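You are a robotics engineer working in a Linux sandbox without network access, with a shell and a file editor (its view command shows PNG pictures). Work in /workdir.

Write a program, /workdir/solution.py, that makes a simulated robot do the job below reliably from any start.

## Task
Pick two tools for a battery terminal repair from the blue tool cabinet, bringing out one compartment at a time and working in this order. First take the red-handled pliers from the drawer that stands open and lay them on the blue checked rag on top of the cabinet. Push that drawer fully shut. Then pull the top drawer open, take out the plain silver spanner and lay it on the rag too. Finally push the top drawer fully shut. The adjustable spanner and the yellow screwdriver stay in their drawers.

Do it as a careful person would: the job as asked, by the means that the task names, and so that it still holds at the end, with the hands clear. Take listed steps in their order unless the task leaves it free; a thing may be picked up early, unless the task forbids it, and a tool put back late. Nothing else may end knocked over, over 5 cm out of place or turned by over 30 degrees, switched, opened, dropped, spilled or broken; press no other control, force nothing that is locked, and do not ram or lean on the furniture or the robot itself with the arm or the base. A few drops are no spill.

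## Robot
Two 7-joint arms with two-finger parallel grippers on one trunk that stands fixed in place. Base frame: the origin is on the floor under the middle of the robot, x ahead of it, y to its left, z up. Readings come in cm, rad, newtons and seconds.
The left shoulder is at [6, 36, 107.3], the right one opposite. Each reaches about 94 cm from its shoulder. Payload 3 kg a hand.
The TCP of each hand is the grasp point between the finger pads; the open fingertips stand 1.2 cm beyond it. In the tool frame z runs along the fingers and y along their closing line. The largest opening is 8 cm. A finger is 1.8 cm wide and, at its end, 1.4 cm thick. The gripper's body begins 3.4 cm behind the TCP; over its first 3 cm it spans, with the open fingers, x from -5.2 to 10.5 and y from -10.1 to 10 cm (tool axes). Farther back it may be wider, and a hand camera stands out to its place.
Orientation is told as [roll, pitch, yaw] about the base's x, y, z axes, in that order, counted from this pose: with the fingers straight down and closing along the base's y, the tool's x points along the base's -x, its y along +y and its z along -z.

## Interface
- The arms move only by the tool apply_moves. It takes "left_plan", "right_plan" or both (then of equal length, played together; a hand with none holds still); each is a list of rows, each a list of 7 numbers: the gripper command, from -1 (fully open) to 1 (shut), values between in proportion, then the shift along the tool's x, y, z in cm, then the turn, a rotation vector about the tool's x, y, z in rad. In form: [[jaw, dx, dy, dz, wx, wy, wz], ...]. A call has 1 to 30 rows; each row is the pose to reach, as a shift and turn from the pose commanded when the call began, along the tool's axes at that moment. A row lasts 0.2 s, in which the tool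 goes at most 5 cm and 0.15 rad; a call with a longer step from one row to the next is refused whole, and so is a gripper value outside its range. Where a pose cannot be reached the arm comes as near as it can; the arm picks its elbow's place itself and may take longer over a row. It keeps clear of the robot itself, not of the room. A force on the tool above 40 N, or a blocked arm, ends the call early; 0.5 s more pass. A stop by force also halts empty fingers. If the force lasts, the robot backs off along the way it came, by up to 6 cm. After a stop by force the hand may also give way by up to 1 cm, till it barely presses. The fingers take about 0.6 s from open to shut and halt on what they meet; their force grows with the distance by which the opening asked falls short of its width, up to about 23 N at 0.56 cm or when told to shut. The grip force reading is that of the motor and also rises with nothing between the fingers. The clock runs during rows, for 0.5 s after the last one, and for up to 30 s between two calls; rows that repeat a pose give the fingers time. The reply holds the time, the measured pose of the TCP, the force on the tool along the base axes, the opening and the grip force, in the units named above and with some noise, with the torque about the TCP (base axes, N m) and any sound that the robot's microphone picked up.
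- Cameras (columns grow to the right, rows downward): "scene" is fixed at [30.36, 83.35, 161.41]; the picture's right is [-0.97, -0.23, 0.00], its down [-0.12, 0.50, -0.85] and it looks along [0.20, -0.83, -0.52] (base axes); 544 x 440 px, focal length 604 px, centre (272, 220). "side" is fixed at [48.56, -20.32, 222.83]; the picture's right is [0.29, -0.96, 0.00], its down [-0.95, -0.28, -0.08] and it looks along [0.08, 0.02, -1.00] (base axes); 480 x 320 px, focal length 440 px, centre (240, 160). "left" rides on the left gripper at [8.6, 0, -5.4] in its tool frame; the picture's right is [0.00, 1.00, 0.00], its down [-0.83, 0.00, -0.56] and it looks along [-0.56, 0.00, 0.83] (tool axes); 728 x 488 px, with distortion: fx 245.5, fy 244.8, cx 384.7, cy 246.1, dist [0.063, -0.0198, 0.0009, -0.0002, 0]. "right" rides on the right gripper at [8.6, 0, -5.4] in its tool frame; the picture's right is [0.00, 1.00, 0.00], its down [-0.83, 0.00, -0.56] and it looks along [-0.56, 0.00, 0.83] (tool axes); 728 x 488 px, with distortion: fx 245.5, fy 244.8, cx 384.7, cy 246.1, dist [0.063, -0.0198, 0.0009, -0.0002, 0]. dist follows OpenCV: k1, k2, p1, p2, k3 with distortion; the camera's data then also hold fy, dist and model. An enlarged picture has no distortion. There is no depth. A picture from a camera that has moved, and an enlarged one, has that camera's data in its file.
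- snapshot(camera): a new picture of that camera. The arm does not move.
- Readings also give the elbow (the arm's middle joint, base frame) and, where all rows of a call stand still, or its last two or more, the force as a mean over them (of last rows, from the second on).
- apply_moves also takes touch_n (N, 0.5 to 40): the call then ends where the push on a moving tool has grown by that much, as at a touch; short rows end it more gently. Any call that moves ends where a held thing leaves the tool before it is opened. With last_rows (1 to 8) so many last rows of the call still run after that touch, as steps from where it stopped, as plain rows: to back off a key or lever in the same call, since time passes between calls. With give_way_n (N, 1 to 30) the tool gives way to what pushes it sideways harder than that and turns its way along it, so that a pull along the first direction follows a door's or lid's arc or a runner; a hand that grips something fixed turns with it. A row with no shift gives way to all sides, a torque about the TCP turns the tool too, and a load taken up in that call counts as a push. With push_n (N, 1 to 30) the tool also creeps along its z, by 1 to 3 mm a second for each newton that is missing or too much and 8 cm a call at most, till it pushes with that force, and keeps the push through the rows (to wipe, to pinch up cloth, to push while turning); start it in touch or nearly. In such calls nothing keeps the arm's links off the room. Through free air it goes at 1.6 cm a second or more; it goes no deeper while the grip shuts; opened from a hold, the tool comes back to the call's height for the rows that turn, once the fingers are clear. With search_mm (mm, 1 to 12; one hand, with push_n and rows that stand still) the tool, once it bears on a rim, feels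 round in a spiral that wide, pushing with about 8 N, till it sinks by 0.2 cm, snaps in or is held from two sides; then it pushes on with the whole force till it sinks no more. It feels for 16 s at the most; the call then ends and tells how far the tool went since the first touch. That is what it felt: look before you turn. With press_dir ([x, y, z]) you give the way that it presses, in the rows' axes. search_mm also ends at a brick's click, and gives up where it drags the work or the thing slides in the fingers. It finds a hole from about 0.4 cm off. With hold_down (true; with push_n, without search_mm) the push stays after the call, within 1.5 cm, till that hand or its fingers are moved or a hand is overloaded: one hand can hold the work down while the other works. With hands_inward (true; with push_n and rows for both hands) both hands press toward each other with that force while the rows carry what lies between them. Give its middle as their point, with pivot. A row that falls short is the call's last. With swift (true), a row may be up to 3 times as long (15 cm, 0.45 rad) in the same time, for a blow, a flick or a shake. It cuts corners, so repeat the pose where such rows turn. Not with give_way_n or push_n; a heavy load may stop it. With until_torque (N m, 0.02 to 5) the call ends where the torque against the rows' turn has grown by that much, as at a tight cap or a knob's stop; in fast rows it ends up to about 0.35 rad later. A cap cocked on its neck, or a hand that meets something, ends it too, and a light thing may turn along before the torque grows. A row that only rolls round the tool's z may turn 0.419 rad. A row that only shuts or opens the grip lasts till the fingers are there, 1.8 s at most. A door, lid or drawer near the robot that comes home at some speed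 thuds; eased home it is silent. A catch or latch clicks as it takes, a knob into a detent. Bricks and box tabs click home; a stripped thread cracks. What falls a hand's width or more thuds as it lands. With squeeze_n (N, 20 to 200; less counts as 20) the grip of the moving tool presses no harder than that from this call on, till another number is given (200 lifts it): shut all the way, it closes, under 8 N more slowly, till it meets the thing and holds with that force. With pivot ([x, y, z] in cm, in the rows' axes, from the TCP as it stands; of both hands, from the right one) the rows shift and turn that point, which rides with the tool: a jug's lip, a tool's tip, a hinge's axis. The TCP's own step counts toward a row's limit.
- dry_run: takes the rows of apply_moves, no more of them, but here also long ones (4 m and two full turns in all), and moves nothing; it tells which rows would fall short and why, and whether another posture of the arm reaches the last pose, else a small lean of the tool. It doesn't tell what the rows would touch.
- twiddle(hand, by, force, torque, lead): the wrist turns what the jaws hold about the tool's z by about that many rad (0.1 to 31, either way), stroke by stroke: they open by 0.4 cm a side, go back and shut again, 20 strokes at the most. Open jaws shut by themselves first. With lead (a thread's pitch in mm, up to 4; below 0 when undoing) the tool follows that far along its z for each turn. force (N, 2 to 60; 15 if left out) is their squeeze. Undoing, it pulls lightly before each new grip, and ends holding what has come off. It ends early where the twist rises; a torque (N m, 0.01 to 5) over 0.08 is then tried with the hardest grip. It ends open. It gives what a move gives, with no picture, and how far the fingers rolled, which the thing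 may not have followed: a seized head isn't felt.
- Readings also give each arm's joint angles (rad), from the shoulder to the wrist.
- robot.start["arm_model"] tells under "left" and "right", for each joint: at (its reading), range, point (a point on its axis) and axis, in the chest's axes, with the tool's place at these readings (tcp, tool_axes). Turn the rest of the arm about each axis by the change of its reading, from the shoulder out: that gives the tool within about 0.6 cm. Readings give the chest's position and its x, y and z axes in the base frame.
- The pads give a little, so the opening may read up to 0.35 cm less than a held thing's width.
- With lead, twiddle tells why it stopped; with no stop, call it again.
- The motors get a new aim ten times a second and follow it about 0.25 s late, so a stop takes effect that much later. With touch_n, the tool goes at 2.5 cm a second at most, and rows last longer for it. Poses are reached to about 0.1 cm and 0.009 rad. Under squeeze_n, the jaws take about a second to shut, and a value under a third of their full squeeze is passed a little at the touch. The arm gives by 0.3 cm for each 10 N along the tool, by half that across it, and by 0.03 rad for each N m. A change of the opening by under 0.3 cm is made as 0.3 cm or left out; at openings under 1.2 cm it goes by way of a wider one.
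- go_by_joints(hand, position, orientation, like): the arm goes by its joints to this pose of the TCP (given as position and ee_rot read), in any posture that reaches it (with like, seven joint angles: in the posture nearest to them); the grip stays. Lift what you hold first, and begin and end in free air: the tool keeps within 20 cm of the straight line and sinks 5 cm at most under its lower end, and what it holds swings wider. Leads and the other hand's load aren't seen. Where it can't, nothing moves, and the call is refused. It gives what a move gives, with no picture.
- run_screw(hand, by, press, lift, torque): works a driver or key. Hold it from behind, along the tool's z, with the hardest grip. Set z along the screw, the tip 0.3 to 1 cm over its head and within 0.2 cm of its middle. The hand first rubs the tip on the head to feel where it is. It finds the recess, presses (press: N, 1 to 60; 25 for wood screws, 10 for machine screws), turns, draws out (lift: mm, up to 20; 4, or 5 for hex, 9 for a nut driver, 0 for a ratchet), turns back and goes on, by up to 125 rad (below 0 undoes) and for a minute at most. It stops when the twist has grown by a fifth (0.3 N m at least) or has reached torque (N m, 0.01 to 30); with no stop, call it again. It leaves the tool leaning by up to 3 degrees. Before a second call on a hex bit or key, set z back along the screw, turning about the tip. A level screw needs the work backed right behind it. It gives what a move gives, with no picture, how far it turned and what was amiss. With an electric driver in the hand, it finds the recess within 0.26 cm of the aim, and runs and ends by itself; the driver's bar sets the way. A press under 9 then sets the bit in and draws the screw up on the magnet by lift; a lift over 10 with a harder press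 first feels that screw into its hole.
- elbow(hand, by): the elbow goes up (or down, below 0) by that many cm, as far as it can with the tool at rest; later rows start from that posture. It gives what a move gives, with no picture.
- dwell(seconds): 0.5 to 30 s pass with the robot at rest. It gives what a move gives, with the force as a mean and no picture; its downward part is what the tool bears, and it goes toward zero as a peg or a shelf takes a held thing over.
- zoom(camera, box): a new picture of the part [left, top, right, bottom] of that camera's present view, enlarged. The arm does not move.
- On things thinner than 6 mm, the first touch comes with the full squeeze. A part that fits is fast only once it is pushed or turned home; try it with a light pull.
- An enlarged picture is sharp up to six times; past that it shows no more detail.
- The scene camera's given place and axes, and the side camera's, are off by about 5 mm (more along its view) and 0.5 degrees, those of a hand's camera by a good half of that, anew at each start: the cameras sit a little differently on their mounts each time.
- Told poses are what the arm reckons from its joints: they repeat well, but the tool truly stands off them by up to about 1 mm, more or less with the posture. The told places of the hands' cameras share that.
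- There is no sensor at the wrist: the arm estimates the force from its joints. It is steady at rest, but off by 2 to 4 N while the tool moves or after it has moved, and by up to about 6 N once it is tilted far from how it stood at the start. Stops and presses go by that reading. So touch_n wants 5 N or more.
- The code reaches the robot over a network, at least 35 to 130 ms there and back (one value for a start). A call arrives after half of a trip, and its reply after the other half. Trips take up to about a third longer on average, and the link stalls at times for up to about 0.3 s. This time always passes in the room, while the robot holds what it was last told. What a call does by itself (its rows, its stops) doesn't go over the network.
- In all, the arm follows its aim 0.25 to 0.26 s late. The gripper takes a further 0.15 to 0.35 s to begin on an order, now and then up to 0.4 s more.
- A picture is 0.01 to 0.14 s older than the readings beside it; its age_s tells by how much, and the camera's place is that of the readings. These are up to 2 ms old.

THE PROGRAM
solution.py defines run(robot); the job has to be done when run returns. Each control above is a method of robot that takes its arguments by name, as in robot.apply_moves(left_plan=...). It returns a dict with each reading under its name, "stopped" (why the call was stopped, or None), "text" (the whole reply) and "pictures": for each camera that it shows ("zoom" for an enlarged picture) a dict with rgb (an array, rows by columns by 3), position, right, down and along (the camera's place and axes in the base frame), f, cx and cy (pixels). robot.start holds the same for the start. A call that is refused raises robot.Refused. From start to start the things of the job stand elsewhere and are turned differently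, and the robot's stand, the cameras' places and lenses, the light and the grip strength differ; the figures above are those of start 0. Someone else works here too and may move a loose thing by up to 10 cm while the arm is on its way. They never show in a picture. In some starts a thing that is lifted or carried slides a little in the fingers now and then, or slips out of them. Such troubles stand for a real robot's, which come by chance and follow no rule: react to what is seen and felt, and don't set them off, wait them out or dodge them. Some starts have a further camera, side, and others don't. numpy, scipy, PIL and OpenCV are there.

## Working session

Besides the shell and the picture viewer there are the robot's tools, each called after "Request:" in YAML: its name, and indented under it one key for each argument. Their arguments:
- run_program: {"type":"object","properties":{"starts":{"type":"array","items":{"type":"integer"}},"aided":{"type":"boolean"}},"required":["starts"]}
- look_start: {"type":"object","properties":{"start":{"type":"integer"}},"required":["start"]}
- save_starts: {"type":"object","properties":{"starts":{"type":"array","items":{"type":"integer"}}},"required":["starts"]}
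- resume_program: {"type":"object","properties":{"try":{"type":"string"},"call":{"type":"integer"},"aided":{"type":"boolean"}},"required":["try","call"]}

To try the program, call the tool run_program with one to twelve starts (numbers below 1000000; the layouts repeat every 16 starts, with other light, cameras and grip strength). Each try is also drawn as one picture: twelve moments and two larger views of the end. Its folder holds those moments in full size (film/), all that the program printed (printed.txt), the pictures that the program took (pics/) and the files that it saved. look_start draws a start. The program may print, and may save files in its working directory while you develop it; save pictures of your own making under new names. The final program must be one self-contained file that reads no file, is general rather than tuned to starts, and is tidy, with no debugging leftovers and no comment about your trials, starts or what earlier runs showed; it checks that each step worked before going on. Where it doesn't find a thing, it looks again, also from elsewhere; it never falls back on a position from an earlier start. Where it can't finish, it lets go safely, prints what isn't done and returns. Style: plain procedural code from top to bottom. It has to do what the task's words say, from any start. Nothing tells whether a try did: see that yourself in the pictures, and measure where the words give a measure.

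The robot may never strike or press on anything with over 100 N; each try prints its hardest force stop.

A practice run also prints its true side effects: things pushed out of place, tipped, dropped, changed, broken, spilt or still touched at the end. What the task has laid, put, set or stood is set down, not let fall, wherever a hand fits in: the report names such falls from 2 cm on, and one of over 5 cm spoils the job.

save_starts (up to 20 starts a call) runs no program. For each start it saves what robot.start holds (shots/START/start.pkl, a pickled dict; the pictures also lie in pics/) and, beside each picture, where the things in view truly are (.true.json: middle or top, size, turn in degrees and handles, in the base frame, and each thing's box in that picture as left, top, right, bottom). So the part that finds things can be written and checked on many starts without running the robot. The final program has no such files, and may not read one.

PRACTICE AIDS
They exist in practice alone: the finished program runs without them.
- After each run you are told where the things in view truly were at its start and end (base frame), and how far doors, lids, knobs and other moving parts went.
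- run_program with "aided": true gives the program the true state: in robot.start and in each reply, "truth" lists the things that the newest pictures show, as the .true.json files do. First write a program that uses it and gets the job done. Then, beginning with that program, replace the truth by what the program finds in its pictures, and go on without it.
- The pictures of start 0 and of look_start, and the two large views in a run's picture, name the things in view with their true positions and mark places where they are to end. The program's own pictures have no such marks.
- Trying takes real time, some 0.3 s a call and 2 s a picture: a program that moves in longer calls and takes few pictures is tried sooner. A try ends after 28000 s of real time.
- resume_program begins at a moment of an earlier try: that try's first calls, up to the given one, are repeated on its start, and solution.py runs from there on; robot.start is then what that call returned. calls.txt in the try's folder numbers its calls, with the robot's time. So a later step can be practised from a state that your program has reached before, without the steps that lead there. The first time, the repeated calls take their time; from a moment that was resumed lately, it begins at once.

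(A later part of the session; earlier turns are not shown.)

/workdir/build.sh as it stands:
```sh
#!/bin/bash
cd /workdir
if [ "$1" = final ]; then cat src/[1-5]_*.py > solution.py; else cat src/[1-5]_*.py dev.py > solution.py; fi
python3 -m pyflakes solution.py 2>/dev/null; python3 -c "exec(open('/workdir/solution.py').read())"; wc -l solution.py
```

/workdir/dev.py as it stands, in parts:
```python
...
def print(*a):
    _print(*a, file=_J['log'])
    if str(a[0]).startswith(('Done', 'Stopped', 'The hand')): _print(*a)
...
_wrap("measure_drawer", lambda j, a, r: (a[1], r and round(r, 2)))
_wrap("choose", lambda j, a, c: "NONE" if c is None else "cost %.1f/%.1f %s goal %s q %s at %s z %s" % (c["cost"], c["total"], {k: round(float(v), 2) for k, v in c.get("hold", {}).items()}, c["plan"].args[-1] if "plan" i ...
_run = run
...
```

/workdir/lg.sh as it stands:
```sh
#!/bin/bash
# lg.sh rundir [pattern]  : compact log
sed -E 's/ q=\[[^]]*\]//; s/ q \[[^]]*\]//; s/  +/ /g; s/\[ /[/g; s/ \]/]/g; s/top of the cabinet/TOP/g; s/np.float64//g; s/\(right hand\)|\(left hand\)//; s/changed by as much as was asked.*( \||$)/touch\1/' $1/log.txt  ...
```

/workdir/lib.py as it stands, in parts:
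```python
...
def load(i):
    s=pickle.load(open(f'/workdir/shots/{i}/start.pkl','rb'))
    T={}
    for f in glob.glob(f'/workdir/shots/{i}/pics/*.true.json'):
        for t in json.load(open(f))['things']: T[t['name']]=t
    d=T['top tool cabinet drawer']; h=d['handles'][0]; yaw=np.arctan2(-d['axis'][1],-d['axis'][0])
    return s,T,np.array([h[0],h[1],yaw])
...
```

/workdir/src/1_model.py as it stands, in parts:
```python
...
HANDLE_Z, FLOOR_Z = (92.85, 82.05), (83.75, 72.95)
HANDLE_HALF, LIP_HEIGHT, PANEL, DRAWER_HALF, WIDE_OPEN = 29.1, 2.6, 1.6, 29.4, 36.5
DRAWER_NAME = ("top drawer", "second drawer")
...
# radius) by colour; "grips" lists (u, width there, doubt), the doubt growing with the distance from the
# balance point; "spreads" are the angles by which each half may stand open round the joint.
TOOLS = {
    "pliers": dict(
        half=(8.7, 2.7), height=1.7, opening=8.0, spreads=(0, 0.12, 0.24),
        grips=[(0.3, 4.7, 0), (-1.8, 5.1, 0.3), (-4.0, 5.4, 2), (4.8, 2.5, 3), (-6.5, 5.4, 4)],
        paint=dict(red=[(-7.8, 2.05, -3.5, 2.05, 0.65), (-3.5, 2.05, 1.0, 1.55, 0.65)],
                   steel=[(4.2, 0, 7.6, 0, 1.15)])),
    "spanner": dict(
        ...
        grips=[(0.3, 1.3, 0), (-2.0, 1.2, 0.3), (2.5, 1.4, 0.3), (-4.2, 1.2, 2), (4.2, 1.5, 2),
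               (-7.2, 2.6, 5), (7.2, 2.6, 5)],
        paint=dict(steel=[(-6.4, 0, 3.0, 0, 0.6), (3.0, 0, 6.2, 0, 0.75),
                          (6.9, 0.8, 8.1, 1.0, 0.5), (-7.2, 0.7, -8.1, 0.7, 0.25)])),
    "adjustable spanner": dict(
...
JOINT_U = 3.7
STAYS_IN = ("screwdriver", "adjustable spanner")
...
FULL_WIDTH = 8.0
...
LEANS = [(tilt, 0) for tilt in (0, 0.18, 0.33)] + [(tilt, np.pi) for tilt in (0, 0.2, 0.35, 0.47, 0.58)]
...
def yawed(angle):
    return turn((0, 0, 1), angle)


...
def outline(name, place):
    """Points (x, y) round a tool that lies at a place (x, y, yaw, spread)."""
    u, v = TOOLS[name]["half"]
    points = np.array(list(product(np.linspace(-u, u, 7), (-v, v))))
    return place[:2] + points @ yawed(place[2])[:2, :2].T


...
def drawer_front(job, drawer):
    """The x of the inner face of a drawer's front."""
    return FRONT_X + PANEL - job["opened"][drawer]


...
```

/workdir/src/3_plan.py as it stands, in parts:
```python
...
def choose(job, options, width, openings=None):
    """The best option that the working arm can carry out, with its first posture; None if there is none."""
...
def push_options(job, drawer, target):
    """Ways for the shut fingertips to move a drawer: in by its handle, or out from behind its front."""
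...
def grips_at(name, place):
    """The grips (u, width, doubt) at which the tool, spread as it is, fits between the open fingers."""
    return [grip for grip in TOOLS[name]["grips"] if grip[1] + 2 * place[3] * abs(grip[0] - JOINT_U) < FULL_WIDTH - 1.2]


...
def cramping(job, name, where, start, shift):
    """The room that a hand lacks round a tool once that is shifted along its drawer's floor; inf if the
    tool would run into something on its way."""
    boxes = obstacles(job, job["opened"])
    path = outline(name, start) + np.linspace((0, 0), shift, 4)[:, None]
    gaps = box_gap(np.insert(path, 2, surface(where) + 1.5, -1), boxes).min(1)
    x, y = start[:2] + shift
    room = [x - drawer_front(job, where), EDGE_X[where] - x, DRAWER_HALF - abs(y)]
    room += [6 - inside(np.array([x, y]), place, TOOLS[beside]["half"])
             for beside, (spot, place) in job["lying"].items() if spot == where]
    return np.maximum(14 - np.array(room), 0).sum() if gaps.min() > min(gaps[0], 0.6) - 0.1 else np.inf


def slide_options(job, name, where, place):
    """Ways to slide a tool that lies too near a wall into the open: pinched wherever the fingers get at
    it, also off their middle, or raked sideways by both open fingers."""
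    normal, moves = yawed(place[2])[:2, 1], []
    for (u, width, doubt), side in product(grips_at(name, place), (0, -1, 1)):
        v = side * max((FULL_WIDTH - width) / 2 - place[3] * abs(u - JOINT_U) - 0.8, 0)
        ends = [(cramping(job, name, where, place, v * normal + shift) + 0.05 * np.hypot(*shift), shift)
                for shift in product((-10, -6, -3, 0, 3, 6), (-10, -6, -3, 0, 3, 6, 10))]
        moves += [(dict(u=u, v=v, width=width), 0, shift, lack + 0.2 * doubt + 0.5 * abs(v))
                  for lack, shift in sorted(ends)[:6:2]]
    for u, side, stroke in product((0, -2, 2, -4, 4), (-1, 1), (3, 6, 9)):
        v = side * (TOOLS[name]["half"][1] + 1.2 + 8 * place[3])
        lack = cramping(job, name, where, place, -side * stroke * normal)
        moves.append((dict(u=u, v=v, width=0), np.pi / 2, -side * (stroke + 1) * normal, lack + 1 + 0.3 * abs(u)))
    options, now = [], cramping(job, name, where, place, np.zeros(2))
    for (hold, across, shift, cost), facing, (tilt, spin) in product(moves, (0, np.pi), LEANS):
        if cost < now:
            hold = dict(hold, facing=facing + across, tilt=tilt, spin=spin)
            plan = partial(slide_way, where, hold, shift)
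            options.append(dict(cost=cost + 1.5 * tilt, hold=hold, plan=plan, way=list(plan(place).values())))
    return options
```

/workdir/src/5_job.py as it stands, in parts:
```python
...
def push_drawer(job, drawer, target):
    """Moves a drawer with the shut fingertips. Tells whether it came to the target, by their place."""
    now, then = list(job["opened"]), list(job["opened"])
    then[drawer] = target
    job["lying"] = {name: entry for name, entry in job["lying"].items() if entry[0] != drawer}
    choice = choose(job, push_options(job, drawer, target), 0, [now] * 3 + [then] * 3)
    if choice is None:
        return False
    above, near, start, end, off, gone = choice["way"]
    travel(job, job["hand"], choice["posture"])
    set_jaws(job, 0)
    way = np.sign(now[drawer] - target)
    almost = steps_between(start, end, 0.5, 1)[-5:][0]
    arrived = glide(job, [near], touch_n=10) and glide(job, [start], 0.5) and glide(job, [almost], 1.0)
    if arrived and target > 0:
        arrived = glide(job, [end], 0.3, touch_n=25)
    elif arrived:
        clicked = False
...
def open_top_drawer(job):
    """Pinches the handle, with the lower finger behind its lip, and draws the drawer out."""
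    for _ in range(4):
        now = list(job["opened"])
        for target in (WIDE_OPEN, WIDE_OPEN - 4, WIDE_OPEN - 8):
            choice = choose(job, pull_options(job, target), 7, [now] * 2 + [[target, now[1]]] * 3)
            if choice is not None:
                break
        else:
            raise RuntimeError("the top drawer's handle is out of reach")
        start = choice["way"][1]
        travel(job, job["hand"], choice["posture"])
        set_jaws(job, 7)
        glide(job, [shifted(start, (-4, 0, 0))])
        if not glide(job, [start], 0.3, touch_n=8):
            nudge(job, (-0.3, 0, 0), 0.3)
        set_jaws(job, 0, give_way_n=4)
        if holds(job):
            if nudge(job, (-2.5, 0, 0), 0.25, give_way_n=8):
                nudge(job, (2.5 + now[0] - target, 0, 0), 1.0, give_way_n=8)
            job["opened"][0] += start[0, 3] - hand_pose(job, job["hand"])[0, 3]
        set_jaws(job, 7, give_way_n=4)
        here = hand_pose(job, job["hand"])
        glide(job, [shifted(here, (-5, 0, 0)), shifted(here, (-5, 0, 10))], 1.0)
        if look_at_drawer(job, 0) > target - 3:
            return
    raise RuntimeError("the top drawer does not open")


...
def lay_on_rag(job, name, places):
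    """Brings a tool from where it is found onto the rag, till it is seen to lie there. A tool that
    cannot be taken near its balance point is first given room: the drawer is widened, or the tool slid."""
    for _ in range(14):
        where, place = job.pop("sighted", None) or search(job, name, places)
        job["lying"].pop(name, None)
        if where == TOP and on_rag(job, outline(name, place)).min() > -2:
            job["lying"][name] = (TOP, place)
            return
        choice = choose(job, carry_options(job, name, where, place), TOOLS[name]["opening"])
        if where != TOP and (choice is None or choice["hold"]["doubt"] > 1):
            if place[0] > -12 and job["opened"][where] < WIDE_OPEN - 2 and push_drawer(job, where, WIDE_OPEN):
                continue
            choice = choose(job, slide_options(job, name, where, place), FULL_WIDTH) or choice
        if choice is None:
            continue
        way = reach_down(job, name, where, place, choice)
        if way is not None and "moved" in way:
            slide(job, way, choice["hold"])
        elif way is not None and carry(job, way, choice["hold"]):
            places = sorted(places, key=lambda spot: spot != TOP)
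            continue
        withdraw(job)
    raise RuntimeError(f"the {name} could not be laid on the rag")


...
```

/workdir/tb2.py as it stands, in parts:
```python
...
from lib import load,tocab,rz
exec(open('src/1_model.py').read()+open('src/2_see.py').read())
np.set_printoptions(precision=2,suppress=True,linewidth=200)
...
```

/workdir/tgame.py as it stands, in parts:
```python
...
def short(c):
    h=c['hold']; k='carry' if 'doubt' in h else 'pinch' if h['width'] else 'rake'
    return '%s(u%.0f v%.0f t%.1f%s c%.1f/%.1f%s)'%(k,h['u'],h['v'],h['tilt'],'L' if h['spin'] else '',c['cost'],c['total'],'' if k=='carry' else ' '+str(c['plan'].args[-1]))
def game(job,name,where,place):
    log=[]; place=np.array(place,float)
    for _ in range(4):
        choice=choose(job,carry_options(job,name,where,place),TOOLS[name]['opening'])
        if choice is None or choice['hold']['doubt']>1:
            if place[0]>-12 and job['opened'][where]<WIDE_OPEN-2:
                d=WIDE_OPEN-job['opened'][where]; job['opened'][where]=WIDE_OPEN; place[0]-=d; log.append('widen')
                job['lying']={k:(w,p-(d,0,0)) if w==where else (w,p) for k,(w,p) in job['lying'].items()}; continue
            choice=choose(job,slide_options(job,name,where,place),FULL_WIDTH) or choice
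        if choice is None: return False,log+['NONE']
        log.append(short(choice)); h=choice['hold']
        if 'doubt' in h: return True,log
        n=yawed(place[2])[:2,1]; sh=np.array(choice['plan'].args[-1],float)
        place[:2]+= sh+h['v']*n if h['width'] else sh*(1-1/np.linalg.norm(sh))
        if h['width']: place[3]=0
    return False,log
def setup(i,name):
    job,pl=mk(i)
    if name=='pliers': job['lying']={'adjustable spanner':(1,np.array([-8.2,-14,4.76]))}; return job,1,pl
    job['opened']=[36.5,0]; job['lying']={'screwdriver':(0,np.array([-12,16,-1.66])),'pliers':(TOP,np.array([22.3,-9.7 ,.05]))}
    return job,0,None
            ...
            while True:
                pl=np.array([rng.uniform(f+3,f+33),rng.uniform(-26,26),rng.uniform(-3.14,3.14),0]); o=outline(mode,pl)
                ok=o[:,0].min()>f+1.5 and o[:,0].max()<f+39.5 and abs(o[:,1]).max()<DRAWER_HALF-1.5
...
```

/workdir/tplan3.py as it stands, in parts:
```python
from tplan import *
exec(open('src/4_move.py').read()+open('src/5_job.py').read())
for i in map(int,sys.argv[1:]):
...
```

```bash
cd /workdir && python3 - <<'EOF'
from lib import *
s,T,c=load(0)
for k,v in T.items(): print(k,{a:b for a,b in v.items() if a not in('box','name')})
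EOF
W=200 ./lg.sh runs/006_start15 | awk '/OPEN_TOP/{c++} c>=1' | head -24
```

```text
pliers {'centre': [52.6, -6.2, 73.7], 'size': [17.3, 4.0, 1.6], 'yaw': 158.0, 'tilt': 1, 'foot_top_z': [72.7, 74.6], 'handles': [[56.1, -8.4, 73.6]]}
blue checked rag {'centre': [84.2, -22.2, 96.3], 'corners': [[96.5, -33.4, 96.3], [95.3, -9.5, 96.3], [71.1, -10.5, 96.3], [72.3, -34.4, 96.3]], 'top_z': 96.5, 'own_corners': [[71.1, -10.5, 96.3], [72.3, -34.4, 96.3], [96.5, -33.4, 96.3], [95.3, -9.5, 96.3]], 'lies_open': 1.0}
second tool cabinet drawer {'centre': [45.3, -18.0, 75.5], 'handles': [[29.3, -18.0, 80.4]], 'moves': 'slides', 'axis': [-1.0, 0.0, 0.0], 'now': 30.0, 'shut_open': [0.0, 37.5]}
top tool cabinet drawer {'centre': [75.3, -18.0, 86.3], 'handles': [[59.3, -18.0, 91.2]], 'moves': 'slides', 'axis': [-1.0, 0.0, 0.0], 'now': 0.0, 'shut_open': [0.0, 37.5]}
OPEN_TOP_DRAWER []
 choose cost 0.4/1.4 {} goal None at [-6.5 20. 92.05] z [1. -0. -0.] (0.3s)
 #62 go t=152 p=[-8.95 -2.37 101.85] F=[-1. 1. -0.] w=8.00 dq=0.06 
 #63 go t=153 p=[-3.57 4.73 98.36] F=[-1. -2. -1.] w=8.00 dq=0.04 
 #64 go t=155 p=[-6.49 20.04 91.97] F=[4. -2. -1.] w=8.00 dq=0.01 
 #65 ap6 t=157 p=[-6.49 20.04 92.02] F=[4. -2. -1.] w=6.98 
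 #66 ap3 t=158 p=[-2.51 19.9 92.] F=[2. -4. -1.] w=6.98 
 #67 ap15 t=162 p=[1.55 20.06 92.1] F=[2. -3. -1.] w=6.98 {'touch_n': 8} 
 #68 ap6 t=165 p=[1.54 20.08 92.18] F=[2. -3. 1.] w=1.25 {'give_way_n': 4} | top=0.02
 #69 ap11 t=167 p=[-0.78 20.05 92.2] F=[6. -3. -1.] w=1.21 {'give_way_n': 8} | top=2.33
 #70 ap30 t=174 p=[-30.11 20.14 92.2] F=[5. -5. -11.] w=1.21 {'give_way_n': 8} | top=31.66
 #71 ap5 t=176 p=[-34.91 20.14 92.22] F=[5. -4. -9.] w=1.21 {'give_way_n': 8} | top=36.50
 #72 ap6 t=178 p=[-34.92 20.17 92.17] F=[2. -3. -1.] w=6.98 {'give_way_n': 4} 
 #73 ap18 t=182 p=[-39.91 20.15 102.23] F=[3. -2. -2.] w=6.98 
LOOK [0, 0]
 choose cost 0.0/0.5 {} goal None at [-14.6 -0. 109.48] z [-0.29 -0. -0.96] (0.1s)
 #74 go t=184 p=[-29.88 11.71 105.96] F=[1. -1. -1.] w=6.98 dq=0.06 
 #75 go t=186 p=[-23.56 5.43 107.21] F=[-1. -0. -0.] w=6.98 dq=0.10 
 #76 go t=187 p=[-14.62 0.05 109.4] F=[0. -1. -1.] w=6.98 dq=0.16 
 #77 ap6 t=190 p=[-14.63 0.03 109.49] F=[0. -0. -1.] w=7.96 
 #78 snapshot {'camera': 'right'} | span [0. -22.4 84.1] y151 t1
 measure_drawer (0, 36.04) (0.0s)
LAY_ON_RAG ['spanner', [0, 'TOP']]
LOOK [0, 0]
```

```bash
cd /workdir && python3 - <<'EOF'
def sub(path, old, new):
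    s=open(path).read(); assert s.count(old)==1, (path, old, s.count(old)); open(path,'w').write(s.replace(old,new))
p='src/1_model.py'
sub(p,'29.4, 36.5','29.4, 37.1')
sub(p,'''(-6.5, 5.4, 4)],
''','''(-6.5, 5.4, 4)],
        rakes=[(0, 4.0), (-2.5, 4.0), (10, 2.6), (-9, 0)],
''')
sub(p,'''(7.2, 2.6, 5)],
''','''(7.2, 2.6, 5)],
        rakes=[(0, 2.1), (-1.5, 2.1), (1.5, 2.2), (-10.3, 2.1), (10.3, 2.2)],
''')
sub(p,'''balance point; "spreads" are the angles by which each half may stand open round the joint.''','''balance point; "rakes" lists places (u, v) of the TCP at which one or both open fingers, in line with
# the tool, get behind it; "spreads" are the angles by which each half may stand open round the joint.''')
p='src/3_plan.py'
s=open(p).read()
a=s.index('def slide_options')
s=s[:a]+'''def slide_options(job, name, where, place):
    """Ways to slide a tool that lies too near a wall into the open: pinched wherever the fingers get at
    it, also off their middle, or raked sideways by the open fingers."""
    normal, moves = yawed(place[2])[:2, 1], []
    now = cramping(job, name, where, place, np.zeros(2))
    for (u, width, doubt), side in product(grips_at(name, place), (0, -1, 1)):
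        v = side * max((FULL_WIDTH - width) / 2 - place[3] * abs(u - JOINT_U) - 0.8, 0)
        ends = [(cramping(job, name, where, place, v * normal + shift) + 0.05 * np.hypot(*shift), shift)
                for shift in product((-10, -6, -3, 0, 3, 6), (-10, -6, -3, 0, 3, 6, 10))]
        moves += [(dict(u=u, v=v, width=width), 0, LEANS, shift, lack + 0.2 * doubt + 0.5 * abs(v))
                  for lack, shift in sorted(ends)[:6:2] if lack < now - 1]
    for (u, v), side, stroke in product(TOOLS[name]["rakes"], (-1, 1), (3, 6, 9)):
        lack = cramping(job, name, where, place, -side * stroke * normal)
        hold = dict(u=u, v=side * v * (1 + 2 * place[3]), width=0)
        if lack < now - 1:
            moves.append((hold, np.pi / 2, LEANS + [(0.43, 0)], -side * (stroke + 1) * normal, lack + 1 + 0.4 * abs(u)))
    options = []
    for hold, across, leans, shift, cost in moves:
        for facing, (tilt, spin) in product((across, across + np.pi), leans):
            plan = partial(slide_way, where, dict(hold, facing=facing, tilt=tilt, spin=spin), shift)
            options.append(dict(cost=cost + 1.5 * tilt, hold=hold, plan=plan, way=list(plan(place).values())))
    return options
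'''
open(p,'w').write(s)
p='src/5_job.py'
sub(p,'''    """Moves a drawer with the shut fingertips. Tells whether it came to the target, by their place."""''','''    """Moves a drawer with the shut fingertips. Tells whether it came to the target, by their place;
    None if the arm has no way to do it."""''')
sub(p,'''    job["lying"] = {name: entry for name, entry in job["lying"].items() if entry[0] != drawer}
    choice = choose(job, push_options(job, drawer, target), 0, [now] * 3 + [then] * 3)
    if choice is None:
        return False
''','''    choice = choose(job, push_options(job, drawer, target), 0, [now] * 3 + [then] * 3)
    if choice is None:
        return None
    job["lying"].pop(STAYS_IN[drawer], None)
''')
sub(p,'''            if place[0] > -12 and job["opened"][where] < WIDE_OPEN - 2 and push_drawer(job, where, WIDE_OPEN):
                continue
''','''            deep = place[0] > -12 and job["opened"][where] < WIDE_OPEN - 2
            if deep and push_drawer(job, where, WIDE_OPEN) is not None:
                continue
''')
sub(p,'for target in (WIDE_OPEN, WIDE_OPEN - 4, WIDE_OPEN - 8):','for target in WIDE_OPEN - np.array([0, 1, 3, 6, 9]):')
sub('tgame.py',"h=c['hold']; k=","h=c['plan'].args[-2]; k=")
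sub('tgame.py',"[36.5,0]","[WIDE_OPEN,0]")
sub('tgame.py',"place[:2]+= sh+h['v']*n if h['width'] else sh*(1-1/np.linalg.norm(sh))","""if h['width']: place[:2]+=sh+h['v']*n
        elif abs(h['u'])<5: place[:2]+=sh*(1-1/np.linalg.norm(sh))
        else:
            uf=h['u']-np.sign(h['u'])*4.7; d=(sh@n)*(1-1/np.linalg.norm(sh)); piv=-25/uf; da=np.arctan(d/(uf-piv)); ax=yawed(place[2])[:2,0]
            place[:2]+=piv*ax; place[2]+=da; place[:2]-=piv*yawed(place[2])[:2,0]
            place[0]+=max(drawer_front(job,where)-outline(name,place)[:,0].min(),0); place[1]-=np.sign(place[1])*max(abs(outline(name,place)[:,1]).max()-DRAWER_HALF,0)""")
sub('tgame.py',"rng.uniform(f+3,f+33)","rng.uniform(f+3,f+(33 if mode=='spanner' else 30))")
sub('dev.py','c.get("hold", {}).items()','(c["plan"].args[-2] if "plan" in c else {}).items()')
EOF
export OMP_NUM_THREADS=1 OPENBLAS_NUM_THREADS=1; (python3 tgame.py spanner 1 200 > tmp/g1.txt &  python3 tgame.py pliers 2 200 > tmp/g2.txt; wait); grep -c True tmp/g1.txt tmp/g2.txt; grep False tmp/g1.txt | cut -c1-220; echo; grep False tmp/g2.txt | cut -c1-220
```

```text
tmp/g1.txt:185
tmp/g2.txt:182
3 [ -0.15 -11.16] 89 False ['NONE'] 1s
6 [-3.83  5.5 ] 110 False ['NONE'] 1s
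8 [-0.41  2.08] 99 False ['NONE'] 1s
11 [-0.4  13.18] -58 False ['NONE'] 1s
15 [-0.33  9.95] 120 False ['NONE'] 1s
8 [ 0.13 12.07] 119 False ['NONE'] 1s
13 [ 0.04 -6.88] -89 False ['NONE'] 1s
0 [-3.81 11.01] -108 False ['NONE'] 1s
5 [-1.48 18.71] -70 False ['NONE'] 1s
5 [-0.03 16.71] 118 False ['NONE'] 1s
13 [-0.48 -5.54] 91 False ['NONE'] 1s
5 [-0.69  8.71] -70 False ['NONE'] 1s
10 [-0.06 18.38] -126 False ['NONE'] 1s
2 [-1.48 11.45] -98 False ['rake(u10 v2 t0.4 c14.0/16.0 [-3.96  0.53])', 'NONE'] 2s
9 [-2.02 18.17] -78 False ['NONE'] 1s

13 [1.63 3.09] 77 False ['widen', 'NONE'] 1s
3 [-19.34  -1.95] -95 False ['NONE'] 1s
2 [  4.8  -10.03] 85 False ['widen', 'rake(u-9 v0 t0.2 c14.4/16.8 [-3.99  0.32])', 'NONE'] 2s
10 [ 0.19 -6.64] -86 False ['widen', 'NONE'] 1s
14 [  0.49 -17.17] 91 False ['widen', 'NONE'] 1s
3 [-16.49 -12.6 ] 95 False ['NONE'] 1s
14 [  3.78 -16.35] -93 False ['widen', 'rake(u-9 v0 t0.3 c15.7/18.5 [-4.   0.2])', 'NONE'] 2s
9 [-18.99 -11.71] 96 False ['NONE'] 1s
10 [ 2.82 -3.65] -108 False ['widen', 'NONE'] 1s
3 [ 4.08 18.67] 108 False ['widen', 'NONE'] 1s
0 [-17.95 -14.58] 79 False ['NONE'] 1s
4 [  3.14 -16.13] 113 False ['widen', 'NONE'] 1s
9 [-17.49  -5.7 ] -96 False ['NONE'] 1s
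15 [  1.06 -16.78] -86 False ['widen', 'NONE'] 1s
7 [  2.46 -17.79] 94 False ['widen', 'NONE'] 1s
4 [  3.13 -18.14] -98 False ['widen', 'NONE'] 1s
14 [-20.09 -16.69] -87 False ['rake(u0 v-4 t0.6L c10.7/13.0 [3.99 0.24])', 'NONE'] 2s
6 [-18.51 -16.74] -97 False ['NONE'] 1s
```

```bash
cd /workdir && sed -i 's/room += \[6 - inside(/room += [8.5 - inside(/' src/3_plan.py && sed -i "s/rng.uniform(-26,26)/rng.uniform(-3,26)*(1 if mode=='pliers' else -1)/" tgame.py && export OMP_NUM_THREADS=1 OPENBLAS_NUM_THREADS=1; (python3 tgame.py spanner 3 200 > tmp/g1.txt &  python3 tgame.py pliers 4 200 > tmp/g2.txt; wait); grep -c True tmp/g1.txt tmp/g2.txt; grep False tmp/g1.txt | cut -c1-220; echo; grep False tmp/g2.txt | cut -c1-220; for f in 1 2; do for k in widen pinch rake; do echo -n "$k $(grep -c $k tmp/g$f.txt) "; done; echo; done; grep -hE 'carry\(u-?[4-9]|c([6-9]|1[0-9])\.[0-9]/[0-9.]+\)' tmp/g1.txt tmp/g2.txt | cut -c1-220; ./build.sh
```

```text
tmp/g1.txt:197
tmp/g2.txt:197
15 [ -5.45 -24.82] 7 False ['NONE'] 1s
12 [-0.61 -5.12] 100 False ['NONE'] 1s
5 [ 0.65 -0.96] -58 False ['NONE'] 1s

8 [ 4.63 17.67] -67 False ['widen', 'NONE'] 1s
3 [-0.16  1.94] -90 False ['widen', 'NONE'] 1s
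12 [ 0.96 -1.93] 85 False ['widen', 'NONE'] 1s
widen 0 pinch 36 rake 28 
widen 128 pinch 28 rake 36 
4 [-1.36 -3.01] 47 True ['pinch(u-7 v0 t0.0 c1.5/2.2 (-10, 0))', 'carry(u-4 v0 t0.3 c4.6/6.7)'] 4s
13 [-21.45 -13.57] -66 True ['carry(u2 v0 t0.0 c6.4/8.1)'] 1s
4 [-12.35 -24.98] -179 True ['rake(u0 v2 t0.3L c2.1/2.7 [-0.09 10.  ])', 'carry(u4 v0 t0.3 c4.6/7.3)'] 3s
4 [-2.82 -0.91] 45 True ['pinch(u-4 v0 t0.2 c1.2/1.6 (-10, 0))', 'carry(u-4 v0 t0.3 c4.6/6.5)'] 3s
5 [-10.19 -14.48] 2 True ['carry(u-4 v0 t0.3 c3.0/5.0)'] 2s
7 [-21.93   0.5 ] 2 True ['carry(u2 v0 t0.0L c6.4/8.0)'] 1s
13 [-14.26   3.58] -150 True ['carry(u-4 v0 t0.2L c4.3/6.6)'] 1s
1239 solution.py
```

Request:
run_program:
  starts: [4,14,15,9]
  aided: true

```text
start 4: the program ran to its end; ended at 573 s after 219 calls; force stops 0; side effects: none; picture: runs/007_start4/film.png
truly, at the start (base frame, cm): pliers middle [50.3, -3.8, 73.7], turned -65.0 degrees; blue checked rag middle [94.2, -12.2, 96.3], its own corners [[81.1, -0.5, 96.3], [82.3, -24.4, 96.3], [106.5, -23.4, 96.3], [105.3, 0.5, 96.3]], 100% lying open; second tool cabinet drawer middle [55.3, -8.0, 75.5], slid to 30.0 (shut 0.0, open 37.5); top tool cabinet drawer middle [85.3, -8.0, 86.3], slid to 0.0 (shut 0.0, open 37.5)
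truly, at the end (base frame, cm): pliers middle [91.4, -16.9, 97.1], turned -178.0 degrees; blue checked rag middle [94.2, -12.1, 96.3], its own corners [[81.1, -0.5, 96.3], [82.4, -24.3, 96.3], [106.5, -23.3, 96.3], [105.3, 0.5, 96.3]], 100% lying open; second tool cabinet drawer middle [85.3, -8.0, 75.5], slid to -0.0 (shut 0.0, open 37.5); top tool cabinet drawer middle [85.3, -8.0, 86.3], slid to -0.0 (shut 0.0, open 37.5); spanner middle [92.0, -8.2, 96.8], turned 4.0 degrees
truly, parts that move: second tool cabinet drawer slides from 0 (shut) to 375 (open) mm: 300 at the start, -0 to 300 on the way, -0 at the end; top tool cabinet drawer slides from 0 (shut) to 375 (open) mm: 0 at the start, 0 to 369.8 on the way, -0 at the end; third tool cabinet drawer slides from 0 (shut) to 375 (open) mm: 0 at the start, 0 to 0 on the way, 0 at the end; fourth tool cabinet drawer slides from 0 (shut) to 375 (open) mm: 0 at the start, 0 to 0 on the way, 0 at the end; digital scale tare button slides from 0 (shut) to 2 (open) mm: -0 at the start, -0 to -0 on the way, -0 at the end
Done: the pliers and the spanner lie on the rag and both drawers are shut.

start 14: the program ran to its end; ended at 304 s after 120 calls; force stops 0; side effects: none; picture: runs/007_start14/film.png
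truly, at the start (base frame, cm): pliers middle [44.6, 36.1, 73.7], turned 104.0 degrees; blue checked rag middle [82.3, 58.0, 96.3], its own corners [[64.8, 57.0, 96.3], [82.5, 41.0, 96.3], [98.8, 58.8, 96.3], [81.1, 74.8, 96.3]], 100% lying open; second tool cabinet drawer middle [51.8, 33.4, 75.5], slid to 30.0 (shut 0.0, open 37.5); top tool cabinet drawer middle [73.0, 54.7, 86.3], slid to 0.0 (shut 0.0, open 37.5)
truly, at the end (base frame, cm): pliers middle [79.1, 60.9, 97.1], turned 48.0 degrees; blue checked rag middle [82.3, 58.0, 96.3], its own corners [[64.8, 57.0, 96.3], [82.5, 41.0, 96.3], [98.8, 58.8, 96.3], [81.1, 74.8, 96.3]], 100% lying open; second tool cabinet drawer middle [73.0, 54.7, 75.5], slid to -0.0 (shut 0.0, open 37.5); top tool cabinet drawer middle [73.0, 54.7, 86.3], slid to -0.0 (shut 0.0, open 37.5); spanner middle [84.4, 54.6, 96.8], turned -131.0 degrees
truly, parts that move: second tool cabinet drawer slides from 0 (shut) to 375 (open) mm: 300 at the start, -0 to 300 on the way, -0 at the end; top tool cabinet drawer slides from 0 (shut) to 375 (open) mm: 0 at the start, 0 to 371 on the way, -0 at the end; third tool cabinet drawer slides from 0 (shut) to 375 (open) mm: 0 at the start, 0 to 0 on the way, 0 at the end; fourth tool cabinet drawer slides from 0 (shut) to 375 (open) mm: 0 at the start, 0 to 0 on the way, 0 at the end
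Done: the pliers and the spanner lie on the rag and both drawers are shut.

start 15: the program ran to its end; ended at 327 s after 134 calls; force stops 0; side effects: none; picture: runs/007_start15/film.png
truly, at the start (base frame, cm): pliers middle [58.6, 11.7, 73.7], turned -30.0 degrees; blue checked rag middle [84.2, -12.2, 96.3], its own corners [[71.1, -0.5, 96.3], [72.3, -24.4, 96.3], [96.5, -23.4, 96.3], [95.3, 0.5, 96.3]], 100% lying open; second tool cabinet drawer middle [45.3, -8.0, 75.5], slid to 30.0 (shut 0.0, open 37.5); top tool cabinet drawer middle [75.3, -8.0, 86.3], slid to 0.0 (shut 0.0, open 37.5)
truly, at the end (base frame, cm): pliers middle [84.7, -18.0, 97.1], turned 3.0 degrees; blue checked rag middle [84.2, -12.2, 96.3], its own corners [[71.1, -0.5, 96.3], [72.4, -24.4, 96.3], [96.5, -23.4, 96.3], [95.2, 0.5, 96.3]], 100% lying open; second tool cabinet drawer middle [75.3, -8.0, 75.5], slid to -0.0 (shut 0.0, open 37.5); top tool cabinet drawer middle [75.3, -8.0, 86.3], slid to -0.0 (shut 0.0, open 37.5); spanner middle [84.0, -8.1, 96.8], turned -175.0 degrees
truly, parts that move: second tool cabinet drawer slides from 0 (shut) to 375 (open) mm: 300 at the start, -0 to 371.4 on the way, -0 at the end; top tool cabinet drawer slides from 0 (shut) to 375 (open) mm: 0 at the start, 0 to 371 on the way, -0 at the end; third tool cabinet drawer slides from 0 (shut) to 375 (open) mm: 0 at the start, 0 to 0 on the way, 0 at the end; digital scale tare button slides from 0 (shut) to 2 (open) mm: -0 at the start, -0 to -0 on the way, -0 at the end; fourth tool cabinet drawer slides from 0 (shut) to 375 (open) mm: 0 at the start, 0 to 0 on the way, 0 at the end
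Done: the pliers and the spanner lie on the rag and both drawers are shut.

start 9: the program ran to its end; ended at 364 s after 142 calls; force stops 0; side effects: none; picture: runs/007_start9/film.png
truly, at the start (base frame, cm): pliers middle [41.3, 5.5, 73.7], turned 123.0 degrees; blue checked rag middle [84.2, -12.2, 96.3], its own corners [[71.1, -0.5, 96.3], [72.3, -24.4, 96.3], [96.5, -23.4, 96.3], [95.3, 0.5, 96.3]], 100% lying open; second tool cabinet drawer middle [45.3, -8.0, 75.5], slid to 30.0 (shut 0.0, open 37.5); top tool cabinet drawer middle [75.3, -8.0, 86.3], slid to 0.0 (shut 0.0, open 37.5)
truly, at the end (base frame, cm): pliers middle [84.7, -18.3, 97.1], turned 3.0 degrees; blue checked rag middle [84.2, -12.2, 96.3], its own corners [[71.1, -0.5, 96.3], [72.3, -24.4, 96.3], [96.5, -23.4, 96.3], [95.3, 0.5, 96.3]], 100% lying open; second tool cabinet drawer middle [75.3, -8.0, 75.5], slid to -0.0 (shut 0.0, open 37.5); top tool cabinet drawer middle [75.3, -8.0, 86.3], slid to -0.0 (shut 0.0, open 37.5); spanner middle [82.5, -8.3, 96.8], turned 3.0 degrees
truly, parts that move: second tool cabinet drawer slides from 0 (shut) to 375 (open) mm: 300 at the start, -0 to 300 on the way, -0 at the end; top tool cabinet drawer slides from 0 (shut) to 375 (open) mm: 0 at the start, 0 to 370.7 on the way, -0 at the end; third tool cabinet drawer slides from 0 (shut) to 375 (open) mm: 0 at the start, 0 to 0 on the way, 0 at the end; fourth tool cabinet drawer slides from 0 (shut) to 375 (open) mm: 0 at the start, 0 to 0 on the way, 0 at the end; digital scale tare button slides from 0 (shut) to 2 (open) mm: -0 at the start, -0 to -0 on the way, -0 at the end
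Done: the pliers and the spanner lie on the rag and both drawers are shut.
```

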